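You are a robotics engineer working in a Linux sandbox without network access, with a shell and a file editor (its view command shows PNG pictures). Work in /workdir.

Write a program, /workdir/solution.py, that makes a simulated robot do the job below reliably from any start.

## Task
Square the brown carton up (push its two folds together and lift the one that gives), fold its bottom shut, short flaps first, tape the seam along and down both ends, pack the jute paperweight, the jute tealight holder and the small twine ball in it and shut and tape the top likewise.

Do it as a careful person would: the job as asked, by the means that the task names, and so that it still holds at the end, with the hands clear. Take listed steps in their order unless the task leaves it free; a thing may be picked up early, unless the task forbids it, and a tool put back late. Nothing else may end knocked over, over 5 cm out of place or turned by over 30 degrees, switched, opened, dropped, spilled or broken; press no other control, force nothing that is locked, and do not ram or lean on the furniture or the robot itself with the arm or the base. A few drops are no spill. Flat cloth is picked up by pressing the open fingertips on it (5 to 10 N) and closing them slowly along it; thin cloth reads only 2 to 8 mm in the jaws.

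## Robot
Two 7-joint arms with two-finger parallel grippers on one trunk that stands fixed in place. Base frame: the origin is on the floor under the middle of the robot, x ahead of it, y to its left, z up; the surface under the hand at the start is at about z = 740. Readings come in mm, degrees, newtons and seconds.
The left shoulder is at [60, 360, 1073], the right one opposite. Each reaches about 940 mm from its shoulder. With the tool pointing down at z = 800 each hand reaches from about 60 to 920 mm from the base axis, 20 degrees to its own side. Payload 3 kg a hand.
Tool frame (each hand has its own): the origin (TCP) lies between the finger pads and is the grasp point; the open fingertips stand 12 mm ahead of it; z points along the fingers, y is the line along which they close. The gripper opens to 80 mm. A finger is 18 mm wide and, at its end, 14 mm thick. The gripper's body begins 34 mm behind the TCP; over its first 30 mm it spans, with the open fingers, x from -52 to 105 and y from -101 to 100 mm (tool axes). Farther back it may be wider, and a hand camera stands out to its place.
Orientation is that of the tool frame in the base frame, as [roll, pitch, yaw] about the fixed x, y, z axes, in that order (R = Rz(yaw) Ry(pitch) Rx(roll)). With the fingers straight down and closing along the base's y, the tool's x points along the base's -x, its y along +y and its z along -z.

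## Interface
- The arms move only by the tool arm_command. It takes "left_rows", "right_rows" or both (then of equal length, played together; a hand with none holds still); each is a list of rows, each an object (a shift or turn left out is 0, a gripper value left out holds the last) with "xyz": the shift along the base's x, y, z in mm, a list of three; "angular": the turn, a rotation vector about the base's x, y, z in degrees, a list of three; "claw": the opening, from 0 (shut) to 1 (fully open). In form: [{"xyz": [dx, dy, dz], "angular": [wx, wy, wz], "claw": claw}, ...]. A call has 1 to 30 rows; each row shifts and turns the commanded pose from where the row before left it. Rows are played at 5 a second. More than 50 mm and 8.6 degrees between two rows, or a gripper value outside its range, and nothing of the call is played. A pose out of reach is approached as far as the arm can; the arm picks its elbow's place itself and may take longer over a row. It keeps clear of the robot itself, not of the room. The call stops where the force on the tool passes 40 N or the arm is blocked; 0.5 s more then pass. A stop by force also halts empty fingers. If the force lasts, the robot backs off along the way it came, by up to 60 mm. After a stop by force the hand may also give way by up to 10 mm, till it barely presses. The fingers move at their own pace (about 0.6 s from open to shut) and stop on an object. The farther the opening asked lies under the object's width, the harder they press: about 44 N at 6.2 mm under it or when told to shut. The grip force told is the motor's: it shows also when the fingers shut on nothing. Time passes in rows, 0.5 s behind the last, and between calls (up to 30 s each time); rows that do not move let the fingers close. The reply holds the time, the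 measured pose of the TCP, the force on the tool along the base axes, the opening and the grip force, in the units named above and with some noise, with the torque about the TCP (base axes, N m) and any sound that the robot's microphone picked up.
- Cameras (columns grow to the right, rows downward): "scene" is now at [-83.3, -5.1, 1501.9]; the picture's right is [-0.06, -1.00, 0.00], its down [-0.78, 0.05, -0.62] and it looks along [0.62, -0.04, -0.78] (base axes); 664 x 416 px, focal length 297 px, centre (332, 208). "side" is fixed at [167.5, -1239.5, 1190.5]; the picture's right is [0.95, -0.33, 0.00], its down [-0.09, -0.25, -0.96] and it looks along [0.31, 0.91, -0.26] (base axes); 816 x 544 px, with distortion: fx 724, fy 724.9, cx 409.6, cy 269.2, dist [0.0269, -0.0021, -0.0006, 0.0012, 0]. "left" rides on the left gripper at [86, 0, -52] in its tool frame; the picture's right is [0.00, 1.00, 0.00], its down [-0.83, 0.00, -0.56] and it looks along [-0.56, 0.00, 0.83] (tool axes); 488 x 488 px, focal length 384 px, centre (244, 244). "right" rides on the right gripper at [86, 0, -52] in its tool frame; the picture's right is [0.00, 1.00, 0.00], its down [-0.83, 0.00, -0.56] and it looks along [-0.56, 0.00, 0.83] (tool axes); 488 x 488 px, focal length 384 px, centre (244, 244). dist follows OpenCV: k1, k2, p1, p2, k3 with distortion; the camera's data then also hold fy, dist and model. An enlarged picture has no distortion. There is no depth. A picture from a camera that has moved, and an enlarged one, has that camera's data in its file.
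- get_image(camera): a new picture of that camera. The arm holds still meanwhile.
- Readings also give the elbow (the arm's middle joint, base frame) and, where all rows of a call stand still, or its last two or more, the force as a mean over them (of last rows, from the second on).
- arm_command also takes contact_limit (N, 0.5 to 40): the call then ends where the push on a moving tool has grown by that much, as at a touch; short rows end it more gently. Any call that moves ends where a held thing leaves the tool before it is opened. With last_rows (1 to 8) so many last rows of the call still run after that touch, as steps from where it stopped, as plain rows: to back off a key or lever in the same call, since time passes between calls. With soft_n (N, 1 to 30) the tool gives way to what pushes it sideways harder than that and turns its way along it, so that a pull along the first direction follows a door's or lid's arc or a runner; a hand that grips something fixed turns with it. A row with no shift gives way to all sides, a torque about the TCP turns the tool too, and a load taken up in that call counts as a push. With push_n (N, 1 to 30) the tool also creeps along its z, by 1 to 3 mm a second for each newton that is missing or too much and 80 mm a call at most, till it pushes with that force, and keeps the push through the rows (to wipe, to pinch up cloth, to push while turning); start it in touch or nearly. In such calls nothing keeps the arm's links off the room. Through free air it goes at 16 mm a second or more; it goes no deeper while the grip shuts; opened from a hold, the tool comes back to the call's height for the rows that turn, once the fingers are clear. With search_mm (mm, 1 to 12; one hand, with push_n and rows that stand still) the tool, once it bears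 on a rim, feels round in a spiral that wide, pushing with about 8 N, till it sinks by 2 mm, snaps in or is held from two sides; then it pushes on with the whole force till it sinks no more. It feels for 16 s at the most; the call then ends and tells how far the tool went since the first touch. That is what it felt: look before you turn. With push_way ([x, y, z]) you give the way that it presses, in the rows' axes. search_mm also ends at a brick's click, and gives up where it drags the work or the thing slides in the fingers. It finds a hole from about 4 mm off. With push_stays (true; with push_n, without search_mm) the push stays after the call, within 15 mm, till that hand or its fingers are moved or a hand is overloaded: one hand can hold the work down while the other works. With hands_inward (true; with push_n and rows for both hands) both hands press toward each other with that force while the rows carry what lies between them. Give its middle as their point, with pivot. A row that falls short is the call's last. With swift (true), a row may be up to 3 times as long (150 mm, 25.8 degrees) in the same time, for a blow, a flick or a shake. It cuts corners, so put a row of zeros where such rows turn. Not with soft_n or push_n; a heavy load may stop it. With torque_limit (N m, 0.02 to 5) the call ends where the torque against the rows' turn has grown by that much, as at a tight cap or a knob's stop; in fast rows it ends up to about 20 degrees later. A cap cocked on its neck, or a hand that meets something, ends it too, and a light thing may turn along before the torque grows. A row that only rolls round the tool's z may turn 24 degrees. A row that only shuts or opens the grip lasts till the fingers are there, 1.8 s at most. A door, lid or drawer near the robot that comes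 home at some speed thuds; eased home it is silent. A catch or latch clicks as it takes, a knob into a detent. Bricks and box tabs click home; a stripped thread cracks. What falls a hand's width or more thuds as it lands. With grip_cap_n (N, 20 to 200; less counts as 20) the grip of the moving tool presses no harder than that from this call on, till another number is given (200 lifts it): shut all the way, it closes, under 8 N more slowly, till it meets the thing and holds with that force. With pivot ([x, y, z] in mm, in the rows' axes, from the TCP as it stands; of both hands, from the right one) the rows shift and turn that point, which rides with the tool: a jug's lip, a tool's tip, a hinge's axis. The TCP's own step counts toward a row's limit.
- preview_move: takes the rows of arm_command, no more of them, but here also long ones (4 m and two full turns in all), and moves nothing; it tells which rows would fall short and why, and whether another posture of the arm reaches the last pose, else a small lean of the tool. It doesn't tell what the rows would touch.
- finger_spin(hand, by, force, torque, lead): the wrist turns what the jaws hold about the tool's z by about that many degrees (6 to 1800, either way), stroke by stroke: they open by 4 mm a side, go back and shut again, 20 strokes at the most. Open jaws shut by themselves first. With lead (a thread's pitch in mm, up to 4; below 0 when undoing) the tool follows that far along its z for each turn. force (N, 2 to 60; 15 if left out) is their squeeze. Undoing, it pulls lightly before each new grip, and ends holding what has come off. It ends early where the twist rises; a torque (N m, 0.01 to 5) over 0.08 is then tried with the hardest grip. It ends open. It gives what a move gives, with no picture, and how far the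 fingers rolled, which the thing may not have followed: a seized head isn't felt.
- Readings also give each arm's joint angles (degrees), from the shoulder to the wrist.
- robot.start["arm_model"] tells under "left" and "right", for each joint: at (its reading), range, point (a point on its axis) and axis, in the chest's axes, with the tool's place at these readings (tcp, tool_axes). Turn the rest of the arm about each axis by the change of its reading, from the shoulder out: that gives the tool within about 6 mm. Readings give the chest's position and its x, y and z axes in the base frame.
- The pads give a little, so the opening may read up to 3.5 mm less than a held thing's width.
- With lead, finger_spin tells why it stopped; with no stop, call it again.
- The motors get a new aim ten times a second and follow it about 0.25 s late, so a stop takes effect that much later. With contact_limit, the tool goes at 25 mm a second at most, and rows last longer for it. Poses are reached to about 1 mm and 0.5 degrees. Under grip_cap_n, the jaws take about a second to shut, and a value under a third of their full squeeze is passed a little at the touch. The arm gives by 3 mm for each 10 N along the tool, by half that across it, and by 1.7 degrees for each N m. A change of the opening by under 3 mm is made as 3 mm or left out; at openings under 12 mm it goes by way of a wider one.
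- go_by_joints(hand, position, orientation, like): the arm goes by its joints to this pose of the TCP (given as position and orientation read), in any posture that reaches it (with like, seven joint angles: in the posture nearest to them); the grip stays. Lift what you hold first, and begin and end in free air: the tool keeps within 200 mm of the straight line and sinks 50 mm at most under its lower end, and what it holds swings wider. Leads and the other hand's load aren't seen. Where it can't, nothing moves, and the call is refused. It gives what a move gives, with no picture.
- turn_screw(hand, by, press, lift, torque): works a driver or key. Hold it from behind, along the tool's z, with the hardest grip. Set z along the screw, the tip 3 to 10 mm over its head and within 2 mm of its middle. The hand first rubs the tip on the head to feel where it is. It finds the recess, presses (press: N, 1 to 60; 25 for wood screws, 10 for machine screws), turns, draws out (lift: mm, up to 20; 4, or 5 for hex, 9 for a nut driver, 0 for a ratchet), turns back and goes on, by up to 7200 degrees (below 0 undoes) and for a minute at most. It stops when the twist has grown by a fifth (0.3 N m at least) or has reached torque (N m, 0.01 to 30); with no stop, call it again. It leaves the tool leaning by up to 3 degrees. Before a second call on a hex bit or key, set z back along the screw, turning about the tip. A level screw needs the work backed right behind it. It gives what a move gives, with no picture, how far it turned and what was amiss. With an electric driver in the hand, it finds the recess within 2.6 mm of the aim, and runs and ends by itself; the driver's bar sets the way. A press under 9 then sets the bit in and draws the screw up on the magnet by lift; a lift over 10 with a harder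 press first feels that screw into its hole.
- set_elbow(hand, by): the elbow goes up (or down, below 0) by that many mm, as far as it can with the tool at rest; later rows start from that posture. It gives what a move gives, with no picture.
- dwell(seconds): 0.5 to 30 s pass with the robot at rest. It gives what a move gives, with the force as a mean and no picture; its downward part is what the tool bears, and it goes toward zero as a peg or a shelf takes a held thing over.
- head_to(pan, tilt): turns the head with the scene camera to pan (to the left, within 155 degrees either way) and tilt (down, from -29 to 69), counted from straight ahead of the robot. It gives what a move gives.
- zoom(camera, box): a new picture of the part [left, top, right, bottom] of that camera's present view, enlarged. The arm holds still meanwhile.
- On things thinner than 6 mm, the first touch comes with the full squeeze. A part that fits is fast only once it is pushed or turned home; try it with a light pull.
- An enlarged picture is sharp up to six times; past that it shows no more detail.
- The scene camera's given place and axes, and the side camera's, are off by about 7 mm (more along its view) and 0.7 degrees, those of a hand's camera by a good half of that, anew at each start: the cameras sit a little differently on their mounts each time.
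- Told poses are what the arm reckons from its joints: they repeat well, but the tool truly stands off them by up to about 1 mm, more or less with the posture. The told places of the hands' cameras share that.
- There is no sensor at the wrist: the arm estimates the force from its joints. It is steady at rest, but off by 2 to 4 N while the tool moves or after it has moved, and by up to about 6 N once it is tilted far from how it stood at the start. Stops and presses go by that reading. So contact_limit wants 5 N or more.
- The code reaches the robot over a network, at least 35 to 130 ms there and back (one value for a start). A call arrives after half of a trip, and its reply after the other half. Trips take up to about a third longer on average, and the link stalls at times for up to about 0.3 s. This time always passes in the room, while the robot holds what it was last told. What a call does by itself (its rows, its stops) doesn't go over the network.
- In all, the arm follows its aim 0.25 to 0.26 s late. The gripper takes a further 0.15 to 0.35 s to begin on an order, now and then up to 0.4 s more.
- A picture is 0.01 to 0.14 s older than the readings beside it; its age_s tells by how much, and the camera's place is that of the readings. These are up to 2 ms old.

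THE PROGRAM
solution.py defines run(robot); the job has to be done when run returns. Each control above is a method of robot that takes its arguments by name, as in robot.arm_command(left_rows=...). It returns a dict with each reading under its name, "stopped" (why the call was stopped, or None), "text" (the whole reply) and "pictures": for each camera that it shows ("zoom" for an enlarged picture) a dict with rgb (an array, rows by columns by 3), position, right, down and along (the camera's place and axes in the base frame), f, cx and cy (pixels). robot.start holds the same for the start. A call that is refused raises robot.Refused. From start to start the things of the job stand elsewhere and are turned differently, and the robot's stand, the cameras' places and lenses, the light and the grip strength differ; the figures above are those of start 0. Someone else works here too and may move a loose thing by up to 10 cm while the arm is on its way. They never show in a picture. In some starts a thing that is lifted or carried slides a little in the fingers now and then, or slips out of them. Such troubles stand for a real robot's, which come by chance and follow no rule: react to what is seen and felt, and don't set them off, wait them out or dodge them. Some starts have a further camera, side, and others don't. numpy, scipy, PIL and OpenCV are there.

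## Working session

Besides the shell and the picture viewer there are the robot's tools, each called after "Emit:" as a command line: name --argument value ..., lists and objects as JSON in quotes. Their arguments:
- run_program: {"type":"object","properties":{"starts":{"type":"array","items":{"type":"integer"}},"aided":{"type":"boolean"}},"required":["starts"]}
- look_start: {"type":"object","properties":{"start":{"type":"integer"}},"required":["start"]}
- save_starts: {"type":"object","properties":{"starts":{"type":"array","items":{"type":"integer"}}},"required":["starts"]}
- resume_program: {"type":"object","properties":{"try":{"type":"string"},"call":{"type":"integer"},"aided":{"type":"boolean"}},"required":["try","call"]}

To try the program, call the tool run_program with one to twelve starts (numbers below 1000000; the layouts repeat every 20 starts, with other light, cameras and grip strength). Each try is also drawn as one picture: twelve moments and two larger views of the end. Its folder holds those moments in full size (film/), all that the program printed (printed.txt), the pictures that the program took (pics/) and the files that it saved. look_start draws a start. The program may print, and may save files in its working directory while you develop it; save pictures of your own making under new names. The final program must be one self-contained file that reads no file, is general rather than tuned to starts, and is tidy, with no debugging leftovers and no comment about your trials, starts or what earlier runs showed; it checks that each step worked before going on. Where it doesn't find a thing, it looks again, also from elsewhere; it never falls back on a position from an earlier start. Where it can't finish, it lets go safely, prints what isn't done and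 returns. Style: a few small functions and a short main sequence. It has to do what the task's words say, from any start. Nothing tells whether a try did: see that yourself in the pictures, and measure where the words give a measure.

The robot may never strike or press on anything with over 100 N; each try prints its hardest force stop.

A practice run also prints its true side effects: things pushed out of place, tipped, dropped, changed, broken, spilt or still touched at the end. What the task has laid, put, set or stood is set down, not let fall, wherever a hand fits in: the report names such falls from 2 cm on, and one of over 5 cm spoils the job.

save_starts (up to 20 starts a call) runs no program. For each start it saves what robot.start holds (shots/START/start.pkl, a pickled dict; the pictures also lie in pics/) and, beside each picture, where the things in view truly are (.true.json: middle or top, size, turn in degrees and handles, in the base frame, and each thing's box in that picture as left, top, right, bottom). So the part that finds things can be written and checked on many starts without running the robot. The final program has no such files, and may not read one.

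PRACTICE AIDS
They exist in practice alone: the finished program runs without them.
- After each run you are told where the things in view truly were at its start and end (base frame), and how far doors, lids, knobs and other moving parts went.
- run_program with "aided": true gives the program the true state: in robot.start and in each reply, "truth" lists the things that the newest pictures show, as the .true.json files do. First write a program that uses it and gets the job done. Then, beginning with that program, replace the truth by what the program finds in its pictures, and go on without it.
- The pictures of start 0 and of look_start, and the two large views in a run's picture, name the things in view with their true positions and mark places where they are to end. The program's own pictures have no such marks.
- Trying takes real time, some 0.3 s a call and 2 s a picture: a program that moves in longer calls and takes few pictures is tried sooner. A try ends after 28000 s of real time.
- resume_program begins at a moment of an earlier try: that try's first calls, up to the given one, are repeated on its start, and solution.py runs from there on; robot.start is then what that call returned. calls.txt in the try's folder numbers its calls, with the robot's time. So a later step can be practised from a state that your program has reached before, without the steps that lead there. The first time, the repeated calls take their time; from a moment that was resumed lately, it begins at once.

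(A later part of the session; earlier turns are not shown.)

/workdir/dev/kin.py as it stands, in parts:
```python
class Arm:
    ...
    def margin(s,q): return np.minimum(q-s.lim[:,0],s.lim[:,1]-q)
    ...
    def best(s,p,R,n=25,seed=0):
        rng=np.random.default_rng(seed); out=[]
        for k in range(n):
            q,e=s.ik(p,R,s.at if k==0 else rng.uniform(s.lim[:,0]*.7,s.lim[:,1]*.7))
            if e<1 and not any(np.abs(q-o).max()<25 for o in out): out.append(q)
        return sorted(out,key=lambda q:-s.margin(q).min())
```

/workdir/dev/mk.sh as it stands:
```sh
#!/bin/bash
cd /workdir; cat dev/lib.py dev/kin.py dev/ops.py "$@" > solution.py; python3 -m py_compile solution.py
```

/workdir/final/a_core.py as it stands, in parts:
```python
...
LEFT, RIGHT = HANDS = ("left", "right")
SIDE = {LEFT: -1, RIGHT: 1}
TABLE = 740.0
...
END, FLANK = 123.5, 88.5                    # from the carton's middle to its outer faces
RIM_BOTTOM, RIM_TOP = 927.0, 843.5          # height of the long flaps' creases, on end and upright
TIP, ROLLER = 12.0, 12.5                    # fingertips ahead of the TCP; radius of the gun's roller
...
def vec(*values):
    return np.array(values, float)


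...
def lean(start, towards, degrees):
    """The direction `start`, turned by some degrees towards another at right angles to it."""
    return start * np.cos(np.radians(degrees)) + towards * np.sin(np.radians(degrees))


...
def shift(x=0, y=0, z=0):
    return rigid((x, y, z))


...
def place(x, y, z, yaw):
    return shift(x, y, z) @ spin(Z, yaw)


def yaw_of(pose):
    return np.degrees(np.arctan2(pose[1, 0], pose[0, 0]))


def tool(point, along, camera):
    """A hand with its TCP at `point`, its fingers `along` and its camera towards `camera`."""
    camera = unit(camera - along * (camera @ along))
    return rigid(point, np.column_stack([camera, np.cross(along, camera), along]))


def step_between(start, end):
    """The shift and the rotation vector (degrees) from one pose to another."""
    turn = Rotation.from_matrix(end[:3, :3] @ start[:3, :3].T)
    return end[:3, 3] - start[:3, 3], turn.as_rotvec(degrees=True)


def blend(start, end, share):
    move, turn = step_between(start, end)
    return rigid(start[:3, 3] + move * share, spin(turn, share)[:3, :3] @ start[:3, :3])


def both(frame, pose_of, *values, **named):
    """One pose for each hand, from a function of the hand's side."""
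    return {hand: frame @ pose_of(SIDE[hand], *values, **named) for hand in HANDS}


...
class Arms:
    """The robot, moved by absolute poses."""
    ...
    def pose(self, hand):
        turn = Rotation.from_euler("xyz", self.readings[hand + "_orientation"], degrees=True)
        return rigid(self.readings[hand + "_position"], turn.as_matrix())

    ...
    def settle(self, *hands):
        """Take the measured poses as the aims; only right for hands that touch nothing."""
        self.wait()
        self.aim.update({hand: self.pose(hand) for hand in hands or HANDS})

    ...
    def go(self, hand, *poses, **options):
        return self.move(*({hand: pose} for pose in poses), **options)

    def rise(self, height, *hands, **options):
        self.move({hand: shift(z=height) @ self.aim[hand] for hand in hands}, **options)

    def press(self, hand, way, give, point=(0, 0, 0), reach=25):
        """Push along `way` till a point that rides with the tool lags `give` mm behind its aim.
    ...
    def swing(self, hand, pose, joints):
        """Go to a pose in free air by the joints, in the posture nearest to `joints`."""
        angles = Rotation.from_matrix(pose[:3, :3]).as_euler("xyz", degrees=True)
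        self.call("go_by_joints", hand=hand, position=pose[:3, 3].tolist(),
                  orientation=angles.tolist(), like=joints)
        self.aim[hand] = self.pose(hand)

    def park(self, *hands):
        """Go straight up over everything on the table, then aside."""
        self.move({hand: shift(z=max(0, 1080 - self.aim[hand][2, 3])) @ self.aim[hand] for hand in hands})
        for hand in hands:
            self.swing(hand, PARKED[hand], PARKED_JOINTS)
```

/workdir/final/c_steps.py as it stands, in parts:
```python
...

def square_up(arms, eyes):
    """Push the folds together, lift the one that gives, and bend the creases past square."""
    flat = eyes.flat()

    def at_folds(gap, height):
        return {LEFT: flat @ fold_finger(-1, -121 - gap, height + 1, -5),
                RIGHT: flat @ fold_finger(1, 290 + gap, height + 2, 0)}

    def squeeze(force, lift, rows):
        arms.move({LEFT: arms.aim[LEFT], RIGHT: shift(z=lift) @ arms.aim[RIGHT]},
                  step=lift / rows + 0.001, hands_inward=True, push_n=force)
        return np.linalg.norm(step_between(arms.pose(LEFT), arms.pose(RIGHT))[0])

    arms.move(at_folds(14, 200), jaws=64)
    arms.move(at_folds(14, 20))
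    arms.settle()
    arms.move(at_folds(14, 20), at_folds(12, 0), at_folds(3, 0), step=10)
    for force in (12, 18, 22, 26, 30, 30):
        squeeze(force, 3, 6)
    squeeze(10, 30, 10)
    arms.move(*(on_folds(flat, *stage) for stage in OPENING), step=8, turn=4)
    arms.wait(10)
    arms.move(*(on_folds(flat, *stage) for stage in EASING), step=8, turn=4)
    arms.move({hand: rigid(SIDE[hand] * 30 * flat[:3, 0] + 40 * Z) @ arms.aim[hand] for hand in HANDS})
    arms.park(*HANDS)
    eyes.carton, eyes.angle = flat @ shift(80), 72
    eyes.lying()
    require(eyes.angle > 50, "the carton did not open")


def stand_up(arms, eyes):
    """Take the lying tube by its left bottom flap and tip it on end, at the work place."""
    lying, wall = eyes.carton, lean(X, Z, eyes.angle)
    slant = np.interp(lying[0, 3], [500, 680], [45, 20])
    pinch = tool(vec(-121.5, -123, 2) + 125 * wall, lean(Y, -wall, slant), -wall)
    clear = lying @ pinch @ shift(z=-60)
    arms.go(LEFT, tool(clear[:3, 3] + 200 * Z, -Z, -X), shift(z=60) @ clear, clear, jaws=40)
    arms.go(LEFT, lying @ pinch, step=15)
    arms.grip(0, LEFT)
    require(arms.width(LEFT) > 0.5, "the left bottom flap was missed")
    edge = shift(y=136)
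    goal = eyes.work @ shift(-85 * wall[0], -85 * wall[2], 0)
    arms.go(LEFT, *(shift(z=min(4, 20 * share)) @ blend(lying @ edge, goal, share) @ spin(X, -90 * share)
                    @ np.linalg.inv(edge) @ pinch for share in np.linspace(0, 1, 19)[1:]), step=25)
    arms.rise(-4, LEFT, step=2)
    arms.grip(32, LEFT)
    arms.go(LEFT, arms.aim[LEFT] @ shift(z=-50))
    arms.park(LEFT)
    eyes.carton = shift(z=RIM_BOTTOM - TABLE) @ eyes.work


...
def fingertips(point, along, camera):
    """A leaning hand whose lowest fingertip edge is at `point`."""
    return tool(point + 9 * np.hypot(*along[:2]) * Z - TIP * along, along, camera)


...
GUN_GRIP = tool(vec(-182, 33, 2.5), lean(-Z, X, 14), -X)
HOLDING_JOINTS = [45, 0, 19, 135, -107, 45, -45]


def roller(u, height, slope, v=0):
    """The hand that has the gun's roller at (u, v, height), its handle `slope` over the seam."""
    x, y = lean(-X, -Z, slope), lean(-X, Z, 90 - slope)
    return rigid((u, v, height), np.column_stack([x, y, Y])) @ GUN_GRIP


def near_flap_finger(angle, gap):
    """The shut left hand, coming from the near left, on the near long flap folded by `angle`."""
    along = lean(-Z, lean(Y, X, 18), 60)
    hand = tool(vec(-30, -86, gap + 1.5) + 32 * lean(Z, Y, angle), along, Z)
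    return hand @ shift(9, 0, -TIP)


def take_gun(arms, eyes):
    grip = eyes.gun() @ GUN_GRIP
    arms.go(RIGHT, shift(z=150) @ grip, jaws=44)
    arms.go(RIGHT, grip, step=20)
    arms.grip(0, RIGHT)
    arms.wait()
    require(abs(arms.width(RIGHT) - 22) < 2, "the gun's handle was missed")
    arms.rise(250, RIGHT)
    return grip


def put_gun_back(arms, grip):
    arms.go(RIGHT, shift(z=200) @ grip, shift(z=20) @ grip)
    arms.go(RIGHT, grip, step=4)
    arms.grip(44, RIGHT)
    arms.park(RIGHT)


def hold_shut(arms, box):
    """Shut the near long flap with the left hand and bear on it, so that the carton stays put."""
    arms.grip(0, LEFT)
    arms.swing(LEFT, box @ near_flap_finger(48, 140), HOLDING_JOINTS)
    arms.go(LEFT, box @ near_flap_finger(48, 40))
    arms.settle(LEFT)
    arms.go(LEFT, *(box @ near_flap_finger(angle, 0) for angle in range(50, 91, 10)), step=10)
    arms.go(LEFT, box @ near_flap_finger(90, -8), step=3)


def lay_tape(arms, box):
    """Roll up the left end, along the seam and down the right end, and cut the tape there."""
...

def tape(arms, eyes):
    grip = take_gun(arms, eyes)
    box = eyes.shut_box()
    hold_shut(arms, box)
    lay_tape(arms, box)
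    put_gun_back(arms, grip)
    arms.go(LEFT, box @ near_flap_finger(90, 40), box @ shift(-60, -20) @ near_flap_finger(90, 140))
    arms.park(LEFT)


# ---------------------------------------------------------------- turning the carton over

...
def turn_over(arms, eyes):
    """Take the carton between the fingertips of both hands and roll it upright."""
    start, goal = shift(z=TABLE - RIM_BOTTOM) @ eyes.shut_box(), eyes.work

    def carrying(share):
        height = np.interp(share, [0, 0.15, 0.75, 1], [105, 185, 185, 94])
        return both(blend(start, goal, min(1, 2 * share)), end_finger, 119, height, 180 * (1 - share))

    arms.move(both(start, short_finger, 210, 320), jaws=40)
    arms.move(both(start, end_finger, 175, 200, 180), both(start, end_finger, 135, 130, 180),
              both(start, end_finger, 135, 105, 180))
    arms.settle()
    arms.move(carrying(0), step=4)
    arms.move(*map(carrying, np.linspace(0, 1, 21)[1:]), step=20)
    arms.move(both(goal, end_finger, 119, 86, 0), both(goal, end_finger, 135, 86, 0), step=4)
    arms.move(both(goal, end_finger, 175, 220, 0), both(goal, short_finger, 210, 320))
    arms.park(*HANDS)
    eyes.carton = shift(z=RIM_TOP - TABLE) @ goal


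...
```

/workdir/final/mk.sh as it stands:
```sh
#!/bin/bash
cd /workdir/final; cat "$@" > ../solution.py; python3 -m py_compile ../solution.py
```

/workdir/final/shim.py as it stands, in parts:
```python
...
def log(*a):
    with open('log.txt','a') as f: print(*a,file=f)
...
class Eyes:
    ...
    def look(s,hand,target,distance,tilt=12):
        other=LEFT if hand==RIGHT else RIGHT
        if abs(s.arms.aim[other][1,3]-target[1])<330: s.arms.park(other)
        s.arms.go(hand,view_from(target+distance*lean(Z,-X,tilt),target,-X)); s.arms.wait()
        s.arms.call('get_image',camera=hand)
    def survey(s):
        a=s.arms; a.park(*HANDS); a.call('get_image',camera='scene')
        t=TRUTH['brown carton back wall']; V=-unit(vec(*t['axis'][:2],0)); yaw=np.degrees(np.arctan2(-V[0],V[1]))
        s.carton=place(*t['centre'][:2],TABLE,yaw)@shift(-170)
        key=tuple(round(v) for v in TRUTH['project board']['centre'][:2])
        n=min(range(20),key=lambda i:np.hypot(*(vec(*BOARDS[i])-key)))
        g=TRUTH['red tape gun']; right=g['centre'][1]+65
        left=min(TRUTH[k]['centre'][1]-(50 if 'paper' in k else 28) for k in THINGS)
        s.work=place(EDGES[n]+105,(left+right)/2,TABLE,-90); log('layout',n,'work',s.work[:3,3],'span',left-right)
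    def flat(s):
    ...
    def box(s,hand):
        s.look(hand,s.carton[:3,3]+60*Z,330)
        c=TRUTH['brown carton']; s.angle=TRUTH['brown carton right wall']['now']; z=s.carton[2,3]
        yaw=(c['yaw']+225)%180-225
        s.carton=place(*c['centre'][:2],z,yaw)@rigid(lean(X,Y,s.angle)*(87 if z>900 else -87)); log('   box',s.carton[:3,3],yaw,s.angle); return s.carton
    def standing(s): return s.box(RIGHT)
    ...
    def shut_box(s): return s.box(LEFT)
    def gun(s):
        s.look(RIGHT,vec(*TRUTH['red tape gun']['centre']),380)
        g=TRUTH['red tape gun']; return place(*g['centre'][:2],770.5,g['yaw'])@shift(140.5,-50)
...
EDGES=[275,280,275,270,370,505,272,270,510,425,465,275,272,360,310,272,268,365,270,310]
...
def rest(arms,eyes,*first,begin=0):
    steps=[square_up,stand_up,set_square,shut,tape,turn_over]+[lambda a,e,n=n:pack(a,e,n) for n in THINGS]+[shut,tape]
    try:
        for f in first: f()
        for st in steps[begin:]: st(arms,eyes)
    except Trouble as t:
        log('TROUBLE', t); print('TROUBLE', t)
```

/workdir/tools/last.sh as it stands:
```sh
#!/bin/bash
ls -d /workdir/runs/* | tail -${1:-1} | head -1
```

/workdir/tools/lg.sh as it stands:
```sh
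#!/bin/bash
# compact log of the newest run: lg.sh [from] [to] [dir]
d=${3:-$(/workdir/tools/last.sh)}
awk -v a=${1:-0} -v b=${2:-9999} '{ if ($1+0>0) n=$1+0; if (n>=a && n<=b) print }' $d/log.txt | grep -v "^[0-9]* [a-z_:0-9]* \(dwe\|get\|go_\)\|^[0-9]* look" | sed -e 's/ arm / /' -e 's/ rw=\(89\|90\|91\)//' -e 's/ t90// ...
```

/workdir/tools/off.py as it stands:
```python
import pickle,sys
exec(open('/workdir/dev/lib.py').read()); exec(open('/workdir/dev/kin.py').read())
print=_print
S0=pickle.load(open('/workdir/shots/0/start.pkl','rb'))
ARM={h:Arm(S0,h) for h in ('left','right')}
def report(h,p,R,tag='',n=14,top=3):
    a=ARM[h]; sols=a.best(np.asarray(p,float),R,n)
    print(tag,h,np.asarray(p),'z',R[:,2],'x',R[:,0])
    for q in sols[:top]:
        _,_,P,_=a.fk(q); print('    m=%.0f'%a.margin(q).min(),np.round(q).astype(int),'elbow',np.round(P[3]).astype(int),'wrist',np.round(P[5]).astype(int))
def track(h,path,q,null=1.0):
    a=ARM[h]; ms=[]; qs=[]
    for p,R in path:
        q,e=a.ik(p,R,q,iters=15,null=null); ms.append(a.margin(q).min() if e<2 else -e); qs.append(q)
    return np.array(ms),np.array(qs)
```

View /workdir/view/a.png

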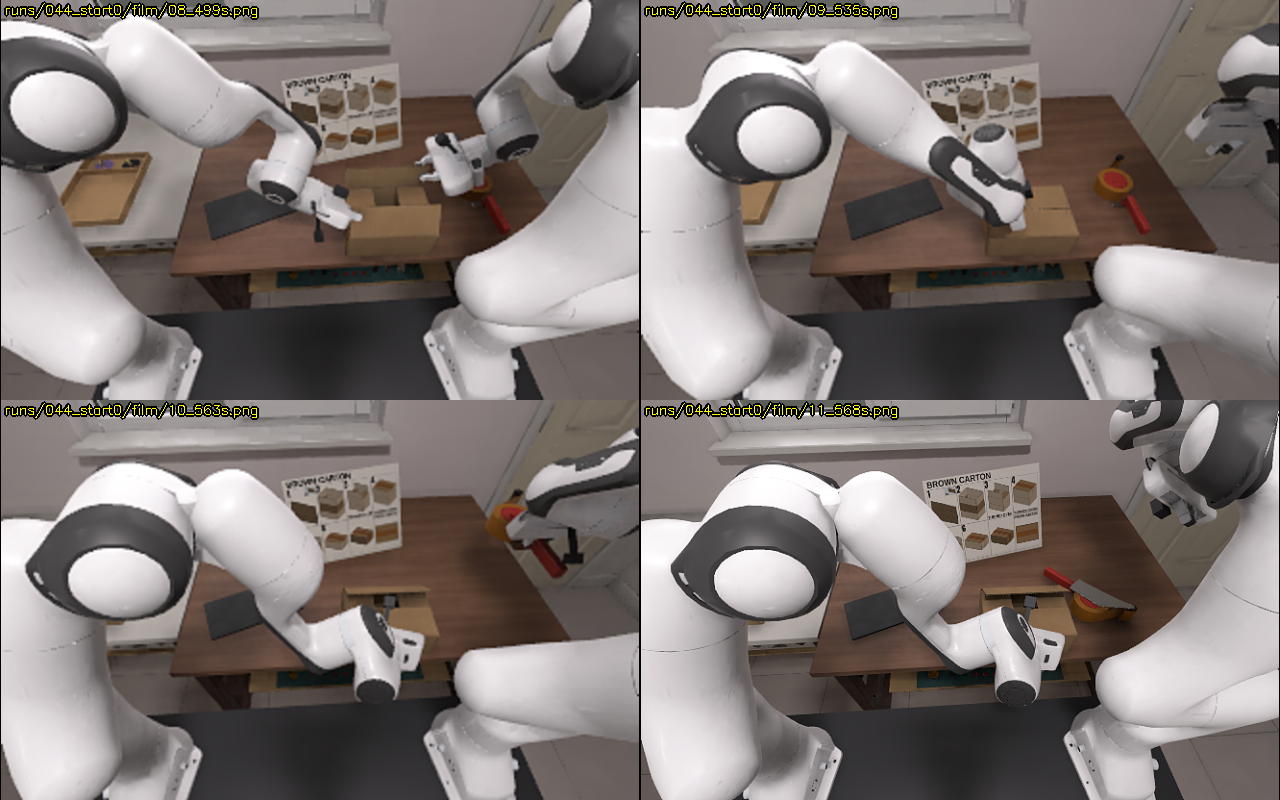

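```bash
cd /workdir/final && tail -3 ../runs/044_start0/log.txt | head -2 | cut -c1-400 | grep -o "HEARD.*"; cat > z_exp.py <<'E'


def run(robot):
    arms=Arms(robot); box=place(381,-228.2,843.5,-91)
    def rel():
        g=NEW.get('red tape gun'); P=np.linalg.inv(arms.pose(RIGHT))
        log('    gun in tool',g and (P@vec(*g['centre'],1))[:3],g and (P@vec(*g['handles'][0],1))[:3],'grip',arms.readings['right_gripper_force'],arms.readings['right_wrist_torque'],'t',arms.readings['t'])
    rel(); a=arms.aim[RIGHT]; b=box@roller(230,120,60)
    try:
        for s in np.linspace(0,1,6)[1:]:
            arms.go(RIGHT,blend(a,b,s)); rel()
        arms.go(RIGHT,box@roller(60,85,80,10)); rel()
    except Trouble as t:
        log('TROUBLE',t); log(arms.readings['text'])
E
./mk.sh a_core.py c_steps.py shim.py z_exp.py
```

```text
HEARD thud STOP stopped in row 16 (right hand): the held thing left the tool; the commanded pose is now th
```

Emit:
resume_program --try "044_start0" --call 283 --aided true

```text
start 0: the program ran to its end; ended at 568 s after 2 calls; force stops 0; side effects: carton back top is still touched; picture: runs/045_start0/film.png
truly, at the start (base frame, mm): brown carton middle [547.0, -151.0, 742.0], turned -83.0 degrees; jute paperweight middle [496.0, 182.0, 765.0], turned 20.0 degrees; brown carton inside top [503.0, -156.0, 828.0], turned -83.0 degrees; jute tealight holder middle [530.0, 88.0, 769.0], turned 20.0 degrees; small twine ball middle [462.0, 276.0, 770.0], turned 20.0 degrees; brown carton back bottom flap middle [474.0, -330.0, 752.0], turned to 0.0 degrees (shut 90.0, open 0.0); brown carton back wall middle [568.0, -319.0, 752.0], turned to 178.0 degrees (shut 90.0, open 0.0); brown carton right bottom flap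 middle [482.0, -365.0, 745.0], turned to -0.0 degrees (shut 90.0, open 0.0); brown carton right wall middle [572.0, -354.0, 745.0], turned to 2.0 degrees (shut 90.0, open 0.0); project board middle [496.0, 182.0, 744.0], turned 20.0 degrees; brown carton front bottom flap middle [454.0, -162.0, 742.0], turned to 0.0 degrees (shut 90.0, open 0.0); brown carton back top flap middle [661.0, -308.0, 752.0], turned to 0.0 degrees (shut 90.0, open 0.0); brown carton left bottom flap middle [454.0, -126.0, 749.0], turned to 0.0 degrees (shut 90.0, open 0.0); brown carton left wall middle [543.0, -116.0, 749.0], turned to 2.0 degrees (shut 90.0, open 0.0); brown carton right top flap middle [661.0, -343.0, 745.0], turned to -0.0 degrees (shut 90.0, open 0.0); brown carton front top flap middle [640.0, -139.0, 742.0], turned to 0.0 degrees (shut 90.0, open 0.0)
truly, at the end (base frame, mm): brown carton middle [468.0, -230.0, 792.0], turned -91.0 degrees; jute paperweight middle [399.0, -308.0, 763.0], turned -1.0 degrees; brown carton inside top [382.0, -228.0, 748.0], turned -91.0 degrees; jute tealight holder middle [409.0, -146.0, 767.0], turned 13.0 degrees; brown carton back top flap middle [338.0, -227.0, 846.0], turned to 86.2 degrees (shut 90.0, open 0.0); brown carton back wall middle [295.0, -226.0, 792.0], turned to 90.2 degrees (shut 90.0, open 0.0); brown carton left top flap middle [383.0, -150.0, 840.0], turned to 89.5 degrees (shut 90.0, open 0.0); brown carton front top flap middle [435.0, -229.0, 870.0], turned to 51.5 degrees (shut 90.0, open 0.0); brown carton back bottom flap middle [338.0, -227.0, 742.0], turned to 90.0 degrees (shut 90.0, open 0.0); brown carton right top flap middle [380.0, -307.0, 840.0], turned to 89.5 degrees (shut 90.0, open 0.0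); brown carton left wall middle [384.0, -106.0, 792.0], turned to 89.8 degrees (shut 90.0, open 0.0); brown carton left bottom flap middle [383.0, -150.0, 745.0], turned to 89.7 degrees (shut 90.0, open 0.0); brown carton front bottom flap middle [425.0, -229.0, 742.0], turned to 90.0 degrees (shut 90.0, open 0.0); brown carton right bottom flap middle [380.0, -307.0, 745.0], turned to 89.7 degrees (shut 90.0, open 0.0); brown carton right wall middle [378.0, -350.0, 792.0], turned to 89.8 degrees (shut 90.0, open 0.0); red tape gun middle [423.0, -618.0, 769.0], turned 11.0 degrees
truly, parts that move: brown carton back bottom flap turns from 90 (shut) to 0 (open) degrees: 0 at the start, 0 to 90.2 on the way, 90 at the end; brown carton back wall turns from 90 (shut) to 0 (open) degrees: 178 at the start, 90.2 to 178 on the way, 90.2 at the end; brown carton right bottom flap turns from 90 (shut) to 0 (open) degrees: -0 at the start, -0 to 89.9 on the way, 89.7 at the end; brown carton right wall turns from 90 (shut) to 0 (open) degrees: 2 at the start, 2 to 89.8 on the way, 89.8 at the end; brown carton front bottom flap turns from 90 (shut) to 0 (open) degrees: 0 at the start, 0 to 90.2 on the way, 90 at the end; brown carton back top flap turns from 90 (shut) to 0 (open) degrees: 0 at the start, -2.5 to 90.3 on the way, 86.2 at the end; brown carton left bottom flap turns from 90 (shut) to 0 (open) degrees: 0 at the start, 0 to 89.9 on the way, 89.7 at the end; brown carton left wall turns from 90 (shut) to 0 (open) degrees: 2 at the start, 2 to 89.8 on the way, 89.8 at the end
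```

```bash
cd /workdir && cut -c1-150 $(tools/last.sh)/log.txt | sed 's/|.*//' | head -40
```

```text
1 dwe L[322 -197 858] F[2 0 13] w0.0 R[442 -584 1022] F[-1 0 -4] w22.0 
    gun in tool [-40.5  16.6  13.8] [50.6  0.2 -9.1] grip 44.3 [-0.18, 0.04, -0.27] t 565.6
2 arm R[430 -571 1046] F[0 0 0] w0.0 
TROUBLE the arm was stopped (stopped in row 3 (right hand): the held thing left the tool; the commanded pose is now the measured one)
t: 567.6
left_position: [322.4, -198.0, 860.7]
left_orientation: [179.4, -60.7, -18.5]
left_force: [0.8, 0.0, 4.5]
left_wrist_torque: [-0.05, -0.44, 0.02]
left_gripper_width: 0.0
left_gripper_force: 30.5
left_joint angles: [52.8, 29.3, 21.6, 122.6, -110.2, 55.1, -36.3]
left_elbow: [169.9, 164.8, 1311.0]
right_position: [430.0, -571.3, 1046.4]
right_orientation: [174.4, -3.1, -176.2]
right_force: [-0.1, 0.2, 0.1]
right_wrist_torque: [0.07, 0.11, -0.11]
right_gripper_width: 0.0
right_gripper_force: 34.3
right_joint angles: [-8.6, -17.4, -21.2, 138.9, -3.5, 62.9, -30.5]
right_elbow: [35.0, -385.9, 1397.8]
right joints allow a turn about the tool's z of: [150.0, -220.0]
chest position: [0.0, -0.1, 1073.0]
chest axes: [[1.0, 0.0, 0.0], [0.0, 1.0, 0.0], [0.0, 0.0, 1.0]]
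head pan, tilt: [-3.6, 51.4]
heard: thud
stopped in row 3 (right hand): the held thing left the tool; the commanded pose is now the measured one
```

```bash
cd /workdir/final
python3 - <<'E'
s=open('c_steps.py').read()
s=s.replace('''def square_up(arms, eyes):
    """Push the folds together, lift the one that gives, and bend the creases past square."""
    flat = eyes.flat()
''','''def slide_clear(arms, eyes):
    """Slide the flat carton under the fingertips till both its folds can be reached."""
    def pressing(side, height):
        return tool(vec(85 + 130 * side, 0, height + TIP), -Z, -Y)

    flat = eyes.flat()
    x = min((flat @ shift(85))[0, 3], max(eyes.work[0, 3], 520))
    goal = place(x, eyes.work[1, 3], TABLE, -90) @ shift(-85)
    move, turn = step_between(flat, goal)
    if np.linalg.norm(move) < 15 and np.linalg.norm(turn) < 5:
        return
    arms.move(both(flat, pressing, 200), jaws=30)
    arms.move(both(flat, pressing, 20))
    arms.settle()
    arms.move(both(flat, pressing, 16))
    height = 16 - np.mean([arms.press(hand, -Z, 3) for hand in HANDS])
    arms.move(*(both(blend(flat, goal, share), pressing, height) for share in (0, 0.25, 0.5, 0.75, 1)), step=8, turn=2)
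    arms.rise(220, *HANDS)
    eyes.carton = goal


def square_up(arms, eyes):
    """Push the folds together, lift the one that gives, and bend the creases past square."""
    flat = eyes.flat()
''')
s=s.replace("+ 125 * wall","+ 112 * wall").replace("[500, 680], [45, 20]","[500, 650], [45, 20]")
a=s.index('def tape(arms'); b=s.index('# ---------------------------------------------------------------- turning the carton over')
s=s[:a]+'''def flank_finger(side, reach):
    """Open fingers along a long wall: the left hand's on the near one, the right's on the far one."""
    return fingertips(vec(0, side * (reach + 9), -35), lean(-Z, -side * Y, 10), side * Y)


def turn_to(arms, eyes, yaw):
    """Turn the carton on the table between both hands, unless it already points that way."""
    box = eyes.shut_box()
    goal = place(*eyes.work[:2, 3], box[2, 3], yaw)
    if abs(yaw_of(np.linalg.inv(goal) @ box)) < 20:
        return box
    arms.park(LEFT)
    for hand in HANDS:
        arms.swing(hand, shift(z=1100 - box[2, 3]) @ box @ flank_finger(SIDE[hand], 130), TURNING_JOINTS[hand])
    arms.move(both(shift(z=70) @ box, flank_finger, 120), both(box, flank_finger, 110), jaws=80)
    arms.settle()
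    arms.move(*(both(blend(box, goal, share), flank_finger, FLANK - 1.5) for share in np.linspace(0, 1, 13)),
              step=10, turn=4)
    arms.move(both(goal, flank_finger, 120), both(shift(z=1100 - goal[2, 3]) @ goal, flank_finger, 130))
    arms.park(*HANDS)
    eyes.carton = goal
    return eyes.shut_box()


def tape(arms, eyes):
    """Tape the seam; a carton too far off for the gun to cross it is taped lengthwise."""
    box = turn_to(arms, eyes, -180 if eyes.work[0, 3] > 525 else -90)
    hold_shut(arms, box)
    grip = take_gun(arms, eyes)
    lay_tape(arms, box)
    put_gun_back(arms, grip)
    arms.go(LEFT, box @ near_flap_finger(90, 40), box @ shift(-60, -20) @ near_flap_finger(90, 140))
    arms.park(LEFT)


'''+s[b:]
s=s.replace("HOLDING_JOINTS = [45, 0, 19, 135, -107, 45, -45]","HOLDING_JOINTS = [45, 0, 19, 135, -107, 45, -45]\nTURNING_JOINTS = {LEFT: [30, 20, 20, 100, -10, 60, 80], RIGHT: [0, 20, 0, 100, 0, 60, -150]}")
s=s.replace("shift(z=TABLE - RIM_BOTTOM) @ eyes.shut_box(), eyes.work","shift(z=TABLE - RIM_BOTTOM) @ turn_to(arms, eyes, -90), eyes.work")
s=s.replace("arms.rise(250, RIGHT)","arms.rise(150, RIGHT)")
open('c_steps.py','w').write(s)
s=open('shim.py').read()
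s=s.replace("s.work=place(EDGES[n]+105,","s.work=place(EDGES[n]+(100 if EDGES[n]<=425 else 135),")
s=s.replace("steps=[square_up,","steps=[slide_clear,square_up,")
s=s.replace("yaw=(c['yaw']+225)%180-225\n","yaw=(c['yaw']+225)%180-225\n")
s=s.replace("other=LEFT if hand==RIGHT else RIGHT\n        if abs(s.arms.aim[other][1,3]-target[1])<330: s.arms.park(other)","other=LEFT if hand==RIGHT else RIGHT\n        if abs(s.arms.aim[other][1,3]-target[1])<330 and s.arms.aim[other][2,3]>970 and target[1]>-420: s.arms.park(other)")
open('shim.py','w').write(s)
E
cat > z_aided.py <<'E'


def run(robot):
    arms = Arms(robot); eyes = Eyes(arms)
    rest(arms, eyes, eyes.survey)
E
./mk.sh a_core.py c_steps.py shim.py z_aided.py; cd ..; cat > tools/dry.py <<'E'
exec(open('/workdir/tools/off.py').read())
import importlib.util
sp=importlib.util.spec_from_file_location('sol','/workdir/solution.py'); S=importlib.util.module_from_spec(sp); sp.loader.exec_module(S)
def ik(h,T,q,it=100):
    q,e=ARM[h].ik(T[:3,3],T[:3,:3],np.array(q,float),iters=it); return q,e
def opts(h,T,tag=''):
    print(tag,h,[ (np.round(q).astype(int).tolist(),int(ARM[h].margin(q).min())) for q in ARM[h].best(T[:3,3],T[:3,:3],12)[:3]])
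E
python3 - <<'E'
exec(open('tools/dry.py').read())
for yaw in (-90,-180):
    b=S.place(630,-230,1100,yaw)
    for h in S.HANDS: opts(h,b@S.flank_finger(S.SIDE[h],130),yaw)
for z in (927,843): opts('left',S.place(630,-230,z,-180)@S.near_flap_finger(90,0),'hold')
E
```

```text
-90 left [([64, 30, -11, 77, -3, 68, 56], 63), ([43, 31, 18, 76, -19, 69, 64], 55), ([-80, -53, 108, 74, 44, 77, 34], 46)]
-90 right [([1, 47, 17, 47, -10, 97, -166], 40), ([-9, 52, 43, 46, -29, 100, -160], 39), ([-16, 62, 71, 44, -53, 107, -154], 37)]
-180 left [([24, 30, 16, 79, 0, 67, -52], 69), ([58, 32, -29, 78, 25, 70, -65], 67), ([-100, -50, 110, 75, 56, 83, -77], 49)]
-180 right [([46, 6, -52, 112, 16, 66, -103], 61), ([6, 4, -11, 113, 12, 65, -99], 61), ([-40, 5, 37, 113, 8, 64, -97], 61)]
hold left [([26, 53, 9, 69, 62, 61, 69], 46)]
hold left [([26, 61, 10, 65, 63, 59, 64], 37)]
```

```bash
cd /workdir/final && python3 - <<'E'
s=open('c_steps.py').read()
s=s.replace("HOLDING_JOINTS = [45, 0, 19, 135, -107, 45, -45]\nTURNING_JOINTS = {LEFT: [30, 20, 20, 100, -10, 60, 80], RIGHT: [0, 20, 0, 100, 0, 60, -150]}",
"CROSSWISE_JOINTS, LENGTHWISE_JOINTS = [45, 0, 19, 135, -107, 45, -45], [26, 45, 9, 75, 62, 61, 68]\nTURNING_JOINTS = {LEFT: [45, 30, 10, 77, -10, 68, 0], RIGHT: [0, 25, 0, 80, 0, 80, -135]}")
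s=s.replace("near_flap_finger(48, 140), HOLDING_JOINTS)","near_flap_finger(48, 140),\n               LENGTHWISE_JOINTS if box[0, 0] < -0.7 else CROSSWISE_JOINTS)")
open('c_steps.py','w').write(s)
E
./mk.sh a_core.py c_steps.py shim.py z_aided.py
```

```text
(no output)
```

Emit:
run_program --starts '[1,2,10]' --aided true

```text
start 1: the program ran to its end; ended at 311 s after 149 calls; force stops 0; side effects: carton front bottom is still touched; tape gun is still touched; picture: runs/046_start1/film.png
truly, at the start (base frame, mm): jute paperweight middle [431.0, 269.0, 765.0], turned -32.0 degrees; brown carton inside top [375.0, -90.0, 828.0], turned -90.0 degrees; jute tealight holder middle [378.0, 184.0, 769.0], turned -32.0 degrees; small twine ball middle [483.0, 354.0, 770.0], turned -32.0 degrees; carton leaflet middle [715.0, -145.0, 873.0], turned -90.0 degrees; brown carton back top flap middle [514.0, -260.0, 752.0], turned to 0.0 degrees (shut 90.0, open 0.0); brown carton front top flap middle [514.0, -90.0, 742.0], turned to 0.0 degrees (shut 90.0, open 0.0); brown carton left top flap middle [510.0, -55.0, 749.0], turned to 0.0 degrees (shut 90.0, open 0.0); brown carton back wall middle [420.0, -260.0, 752.0], turned to 178.0 degrees (shut 90.0, open 0.0); project board middle [431.0, 269.0, 744.0], turned -32.0 degrees; brown carton left wall middle [420.0, -55.0, 749.0], turned to 2.0 degrees (shut 90.0, open 0.0); red tape gun middle [450.0, -479.0, 769.0], turned 0.0 degrees; brown carton back bottom flap middle [326.0, -260.0, 752.0], turned to 0.0 degrees (shut 90.0, open 0.0); brown carton front bottom flap middle [326.0, -90.0, 742.0], turned to 0.0 degrees (shut 90.0, open 0.0); brown carton left bottom flap middle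 [330.0, -55.0, 749.0], turned to 0.0 degrees (shut 90.0, open 0.0)
truly, at the end (base frame, mm): brown carton middle [284.0, -127.0, 875.0], turned -90.0 degrees; jute paperweight middle [431.0, 269.0, 765.0], turned -32.0 degrees; brown carton inside top [370.0, -127.0, 920.0], turned -90.0 degrees; jute tealight holder middle [378.0, 184.0, 769.0], turned -32.0 degrees; small twine ball middle [483.0, 354.0, 770.0], turned -32.0 degrees; brown carton front bottom flap middle [327.0, -127.0, 926.0], turned to 90.3 degrees (shut 90.0, open 0.0); red tape gun middle [373.0, -407.0, 1184.0], turned 100.0 degrees; brown carton left bottom flap middle [371.0, -47.0, 922.0], turned to 90.0 degrees (shut 90.0, open 0.0); brown carton back bottom flap middle [426.0, -123.0, 957.0], turned to 45.2 degrees (shut 90.0, open 0.0); brown carton right bottom flap middle [370.0, -204.0, 922.0], turned to 90.0 degrees (shut 90.0, open 0.0); brown carton left wall middle [371.0, -3.0, 876.0], turned to 91.1 degrees (shut 90.0, open 0.0); brown carton back wall middle [458.0, -123.0, 876.0], turned to 88.9 degrees (shut 90.0, open 0.0); brown carton front top flap middle [293.0, -127.0, 782.0], turned to 11.2 degrees (shut 90.0, open 0.0); brown carton right wall middle [371.0, -247.0, 876.0], turned to 91.1 degrees (shut 90.0, open 0.0); brown carton left top flap middle [371.0, -2.0, 786.0], turned to -1.3 degrees (shut 90.0, open 0.0); brown carton back top flap middle [460.0, -123.0, 783.0], turned to -1.9 degrees (shut 90.0, open 0.0)
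truly, parts that move: brown carton back top flap turns from 90 (shut) to 0 (open) degrees: 0 at the start, -4.2 to 1.7 on the way, -1.9 at the end; brown carton front top flap turns from 90 (shut) to 0 (open) degrees: 0 at the start, 0 to 18.1 on the way, 11.2 at the end; brown carton left top flap turns from 90 (shut) to 0 (open) degrees: 0 at the start, -7.8 to 0 on the way, -1.3 at the end; brown carton back wall turns from 90 (shut) to 0 (open) degrees: 178 at the start, 54.8 to 178 on the way, 88.9 at the end; brown carton left wall turns from 90 (shut) to 0 (open) degrees: 2 at the start, 2 to 125.2 on the way, 91.1 at the end; brown carton back bottom flap turns from 90 (shut) to 0 (open) degrees: 0 at the start, 0 to 90 on the way, 45.2 at the end; brown carton front bottom flap turns from 90 (shut) to 0 (open) degrees: 0 at the start, -1.5 to 90.3 on the way, 90.3 at the end; brown carton left bottom flap turns from 90 (shut) to 0 (open) degrees: 0 at the start, -1.7 to 125.6 on the way, 90 at the end
TROUBLE the tape was not cut

start 2: the program ran to its end; ended at 56 s after 36 calls; force stops 1, the hardest at 41 N; side effects: none; picture: runs/046_start2/film.png
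truly, at the start (base frame, mm): jute paperweight middle [471.0, 290.0, 765.0], turned -45.0 degrees; brown carton inside top [366.0, -34.0, 828.0], turned -104.0 degrees; jute tealight holder middle [401.0, 219.0, 769.0], turned -45.0 degrees; small twine ball middle [542.0, 361.0, 770.0], turned -45.0 degrees; project board middle [471.0, 290.0, 744.0], turned -45.0 degrees; carton leaflet middle [683.0, -95.0, 873.0], turned -89.0 degrees; brown carton left top flap middle [505.0, -33.0, 749.0], turned to 0.0 degrees (shut 90.0, open 0.0); brown carton front top flap middle [500.0, -68.0, 742.0], turned to 0.0 degrees (shut 90.0, open 0.0); brown carton left wall middle [418.0, -11.0, 749.0], turned to 2.0 degrees (shut 90.0, open 0.0); brown carton back top flap middle [459.0, -232.0, 752.0], turned to 0.0 degrees (shut 90.0, open 0.0); brown carton left bottom flap middle [331.0, 11.0, 749.0], turned to 0.0 degrees (shut 90.0, open 0.0); brown carton back wall middle [368.0, -210.0, 752.0], turned to 178.0 degrees (shut 90.0, open 0.0); brown carton front bottom flap middle [318.0, -22.0, 742.0], turned to 0.0 degrees (shut 90.0, open 0.0); brown carton right top flap middle [447.0, -265.0, 745.0], turned to -0.0 degrees (shut 90.0, open 0.0); brown carton right wall middle [360.0, -244.0, 745.0], turned to 2.0 degrees (shut 90.0, open 0.0); brown carton back bottom flap middle [277.0, -187.0, 752.0], turned to 0.0 degrees (shut 90.0, open 0.0)
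truly, at the end (base frame, mm): jute paperweight middle [475.0, 291.0, 765.0], turned -45.0 degrees; brown carton inside top [345.0, 13.0, 828.0], turned -91.0 degrees; jute tealight holder middle [404.0, 221.0, 769.0], turned -45.0 degrees; small twine ball middle [546.0, 361.0, 770.0], turned -45.0 degrees; brown carton left wall middle [390.0, 47.0, 749.0], turned to 2.0 degrees (shut 90.0, open 0.0); brown carton right wall middle [386.0, -193.0, 745.0], turned to 2.0 degrees (shut 90.0, open 0.0); brown carton left top flap middle [480.0, 46.0, 749.0], turned to 0.0 degrees (shut 90.0, open 0.0); brown carton left bottom flap middle [300.0, 49.0, 749.0], turned to 0.0 degrees (shut 90.0, open 0.0); brown carton back wall middle [387.0, -158.0, 752.0], turned to 178.0 degrees (shut 90.0, open 0.0); brown carton right top flap middle [476.0, -194.0, 745.0], turned to -0.0 degrees (shut 90.0, open 0.0); brown carton right bottom flap middle [296.0, -191.0, 745.0], turned to -0.0 degrees (shut 90.0, open 0.0); brown carton front top flap middle [483.0, 11.0, 742.0], turned to 0.1 degrees (shut 90.0, open 0.0); brown carton front bottom flap middle [295.0, 14.0, 742.0], turned to 0.0 degrees (shut 90.0, open 0.0); brown carton back top flap middle [481.0, -159.0, 752.0], turned to 0.1 degrees (shut 90.0, open 0.0); brown carton back bottom flap middle [293.0, -156.0, 752.0], turned to 0.1 degrees (shut 90.0, open 0.0); red tape gun middle [478.0, -407.0, 769.0], turned -7.0 degrees
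truly, parts that move: brown carton left top flap turns from 90 (shut) to 0 (open) degrees: 0 at the start, 0 to 0 on the way, 0 at the end; brown carton front top flap turns from 90 (shut) to 0 (open) degrees: 0 at the start, 0 to 0.1 on the way, 0.1 at the end; brown carton left wall turns from 90 (shut) to 0 (open) degrees: 2 at the start, 2 to 6.6 on the way, 2 at the end; brown carton back top flap turns from 90 (shut) to 0 (open) degrees: 0 at the start, 0 to 0.1 on the way, 0.1 at the end; brown carton left bottom flap turns from 90 (shut) to 0 (open) degrees: 0 at the start, 0 to 0 on the way, 0 at the end; brown carton back wall turns from 90 (shut) to 0 (open) degrees: 178 at the start, 173.4 to 178 on the way, 178 at the end; brown carton front bottom flap turns from 90 (shut) to 0 (open) degrees: 0 at the start, 0 to 0 on the way, 0 at the end; brown carton right top flap turns from 90 (shut) to 0 (open) degrees: -0 at the start, -0 to -0 on the way, -0 at the end
TROUBLE the arm was stopped (stopped in row 5 (right hand): the force on the tool passed its limit at 41 N (the readings are from after the stop); the commanded pose is now the measured one)

start 10: the program ran to its end; ended at 81 s after 37 calls; force stops 0; side effects: carton right is still touched; carton left is still touched; picture: runs/046_start10/film.png
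truly, at the start (base frame, mm): brown carton middle [678.0, -224.0, 742.0], turned -71.0 degrees; jute paperweight middle [644.0, 161.0, 765.0], turned -171.0 degrees; brown carton inside top [636.0, -238.0, 828.0], turned -71.0 degrees; jute tealight holder middle [628.0, 260.0, 769.0], turned -171.0 degrees; small twine ball middle [660.0, 63.0, 770.0], turned -171.0 degrees; brown carton back bottom flap middle [643.0, -415.0, 752.0], turned to 0.0 degrees (shut 90.0, open 0.0); brown carton right bottom flap middle [658.0, -447.0, 745.0], turned to -0.0 degrees (shut 90.0, open 0.0); brown carton front bottom flap middle [589.0, -254.0, 742.0], turned to 0.0 degrees (shut 90.0, open 0.0); project board middle [644.0, 161.0, 744.0], turned -171.0 degrees; brown carton left bottom flap middle [582.0, -219.0, 749.0], turned to 0.0 degrees (shut 90.0, open 0.0); brown carton back wall middle [732.0, -385.0, 752.0], turned to 178.0 degrees (shut 90.0, open 0.0); brown carton left wall middle [667.0, -191.0, 749.0], turned to 2.0 degrees (shut 90.0, open 0.0); red tape gun middle [702.0, -570.0, 769.0], turned -10.0 degrees; brown carton back top flap middle [821.0, -355.0, 752.0], turned to 0.0 degrees (shut 90.0, open 0.0); brown carton right top flap middle [828.0, -390.0, 745.0], turned to -0.0 degrees (shut 90.0, open 0.0); brown carton front top flap middle [767.0, -194.0, 742.0], turned to 0.0 degrees (shut 90.0, open 0.0)
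truly, at the end (base frame, mm): brown carton middle [681.0, -274.0, 752.0], turned -102.0 degrees; jute paperweight middle [644.0, 161.0, 765.0], turned -171.0 degrees; brown carton inside top [635.0, -272.0, 839.0], turned -102.0 degrees; jute tealight holder middle [628.0, 260.0, 769.0], turned -171.0 degrees; small twine ball middle [660.0, 63.0, 770.0], turned -171.0 degrees; brown carton right wall middle [648.0, -426.0, 821.0], turned to 71.6 degrees (shut 90.0, open 0.0); brown carton left wall middle [699.0, -189.0, 844.0], turned to 71.6 degrees (shut 90.0, open 0.0); brown carton back wall middle [666.0, -341.0, 912.0], turned to 108.4 degrees (shut 90.0, open 0.0); brown carton right top flap middle [736.0, -445.0, 821.0], turned to 0.0 degrees (shut 90.0, open 0.0); brown carton left top flap middle [787.0, -208.0, 844.0], turned to 0.0 degrees (shut 90.0, open 0.0); brown carton left bottom flap middle [611.0, -170.0, 844.0], turned to 0.0 degrees (shut 90.0, open 0.0); brown carton right bottom flap middle [560.0, -407.0, 821.0], turned to 0.1 degrees (shut 90.0, open 0.0); brown carton back top flap middle [758.0, -361.0, 912.0], turned to 0.0 degrees (shut 90.0, open 0.0); brown carton front top flap middle [772.0, -294.0, 753.0], turned to 0.3 degrees (shut 90.0, open 0.0); brown carton front bottom flap middle [589.0, -254.0, 752.0], turned to 0.0 degrees (shut 90.0, open 0.0); brown carton back bottom flap middle [574.0, -321.0, 912.0], turned to 0.3 degrees (shut 90.0, open 0.0)
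truly, parts that move: brown carton back bottom flap turns from 90 (shut) to 0 (open) degrees: 0 at the start, 0 to 0.3 on the way, 0.3 at the end; brown carton right bottom flap turns from 90 (shut) to 0 (open) degrees: -0 at the start, -0 to 0.1 on the way, 0.1 at the end; brown carton front bottom flap turns from 90 (shut) to 0 (open) degrees: 0 at the start, 0 to 0 on the way, 0 at the end; brown carton left bottom flap turns from 90 (shut) to 0 (open) degrees: 0 at the start, 0 to 0 on the way, 0 at the end; brown carton back wall turns from 90 (shut) to 0 (open) degrees: 178 at the start, 56.6 to 178 on the way, 108.4 at the end; brown carton left wall turns from 90 (shut) to 0 (open) degrees: 2 at the start, 2 to 123.4 on the way, 71.6 at the end; brown carton back top flap turns from 90 (shut) to 0 (open) degrees: 0 at the start, 0 to 0 on the way, 0 at the end; brown carton right top flap turns from 90 (shut) to 0 (open) degrees: -0 at the start, -0 to -0 on the way, 0 at the end
TROUBLE the right hand fell short
```

```bash
cd /workdir && tools/lg.sh 4 30 runs/046_start2 | cut -c1-125 | tail -22;  tools/lg.sh 30 40 runs/046_start2 | cut -c1-125; echo; tools/lg.sh 14 40 runs/046_start10 | cut -c1-125; tail -1 runs/046_start10/joints.txt
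```

```text
layout 2 work [375.  -75.5 740. ] span 533.0
9 slide_clear:228 L[420 -2 952] F[0 0 0] w30.2 R[357 -255 953] F[0 2 0] w30.0 
10 slide_clear:229 L[420 -1 771] F[1 1 0] w30.2 R[356 -254 773] F[0 0 0] w30.0 
12 slide_clear:231 L[419 -2 768] F[1 1 0] w30.2 R[357 -254 768] F[0 0 0] w30.0 
13 slide_clear:232 L[420 -2 766] F[1 2 0] w30.2 
14 slide_clear:232 L[420 -2 763] F[1 2 0] w30.2 
15 slide_clear:232 L[420 -2 762] F[0 2 4] w30.2 
16 slide_clear:232 L[420 -2 762] F[0 3 5] w30.0 
   pressed 8.7
17 slide_clear:232 R[357 -254 766] F[1 1 0] w30.0 
18 slide_clear:232 R[357 -254 766] F[-1 0 6] w30.2 
19 slide_clear:232 R[357 -254 766] F[-1 0 7] w30.2 
   pressed 5.5
20 slide_clear:233 L[389 53 764] F[0 -2 5] w30.6 R[388 -206 765] F[-2 -4 10] w29.6 
21 slide_clear:234 L[389 54 981] F[0 0 0] w30.2 R[388 -206 982] F[0 0 -2] w30.0 
27 square_up:251 L[390 152 954] F[1 1 0] w64.2 R[388 -304 954] F[1 1 0] w64.0 
28 square_up:252 L[390 152 774] F[0 0 -1] w64.2 R[387 -304 775] F[-2 0 0] w64.0 
30 square_up:254 L[393 141 760] F[0 7 17] w64.4 R[386 -295 754] F[0 -10 1] w64.0 
30 square_up:254 L[393 141 760] F[0 7 17] w64.4 R[386 -295 754] F[0 -10 1] w64.0 
31 squeeze:247 L[393 141 760] F[0 11 20] w64.4 R[385 -295 756] F[0 -13 -2] w64.0 
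32 squeeze:247 L[393 136 760] F[0 8 18] w64.4 R[385 -294 759] F[-2 -20 -2] w64.0 | rw=4
33 squeeze:247 L[393 134 760] F[3 14 18] w64.2 R[386 -291 762] F[-1 -24 -1] w64.2 | rw=5
34 squeeze:247 L[393 130 760] F[1 18 22] w64.2 R[385 -286 764] F[-1 -32 -2] w64.0 | rw=6
35 squeeze:247 L[393 129 761] F[1 26 25] w64.2 R[385 -285 768] F[0 -36 0] w64.2 | rw=7
36 squeeze:247 L[393 128 761] F[1 0 0] w64.2 R[386 -285 769] F[0 0 -1] w64.0 | STOP stopped in row 5 (right hand): the force 
TROUBLE the was stopped (stopped in row 5 (right hand): the force on the tool passed its limit at 41 N (the readings are from

14 slide_clear:232 R[746 -428 763] F[0 -1 3] w30.0 | C[678 -224 746] y-71 t2
15 slide_clear:232 R[746 -428 763] F[-2 -1 6] w30.0 
   pressed 8.0
16 slide_clear:233 L[596 -96 769] F[0 -1 -2] w30.0 R[600 -365 764] F[2 0 2] w29.8 | C[697 -197 746] y-103 t2
17 slide_clear:234 L[595 -96 990] F[0 -2 0] w30.0 R[600 -365 984] F[2 0 0] w30.0 
23 square_up:251 L[730 -58 954] F[1 -1 -2] w64.0 R[630 -504 953] F[2 0 0] w64.0 
24 square_up:252 L[730 -57 774] F[0 0 -2] w64.0 R[630 -504 772] F[1 0 -3] w64.0 
26 square_up:254 L[726 -68 753] F[-1 0 0] w64.0 R[633 -492 756] F[0 1 2] w64.0 
27 squeeze:247 L[726 -69 753] F[0 8 0] w64.0 R[634 -486 756] F[-1 -10 0] w64.2 | C[698 -194 746] y-103 t2
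28 squeeze:247 L[726 -68 753] F[2 14 1] w64.0 R[634 -485 756] F[-4 -15 2] w64.2 
29 squeeze:247 L[725 -68 753] F[4 18 -1] w64.0 R[634 -485 757] F[-6 -18 3] w64.2 | C[698 -193 746] y-103 t2
30 squeeze:247 L[725 -68 753] F[6 24 -1] w64.0 R[634 -485 758] F[-6 -24 1] w64.2 
31 squeeze:247 L[725 -68 753] F[9 28 0] w64.0 R[634 -485 758] F[-6 -30 -2] w64.2 | C[697 -193 746] y-103 t2
32 squeeze:247 L[725 -68 753] F[8 29 1] w64.0 R[634 -484 761] F[-8 -29 -1] w64.2 
33 squeeze:247 L[722 -67 753] F[6 9 -1] w64.2 R[634 -482 791] F[-3 -8 -2] w64.2 | C[695 -193 746] y-102 t2
34 square_up:258 L[700 -185 877] F[2 4 -2] w64.0 R[647 -430 918] F[-2 -6 5] w64.0 | C[677 -285 814] y-103 t37
35 square_up:258 L[699 -190 884] F[0 3 -1] w64.0 R[652 -412 921] F[-1 -4 7] w64.0 | C[676 -288 818] y-103 t40
37 square_up:260 L[709 -146 755] F[9 12 1] w64.0 R[643 -468 911] F[2 -16 30] w64.0 | C[681 -274 752] y-102 t5
TROUBLE the right hand fell short
37 [34.9, 86.1, -2.9, 26.6, 26.3, 61.3, -79.5] [1.4, 20.0, -12.3, 117.7, 6.5, 42.6, 87.2]
```

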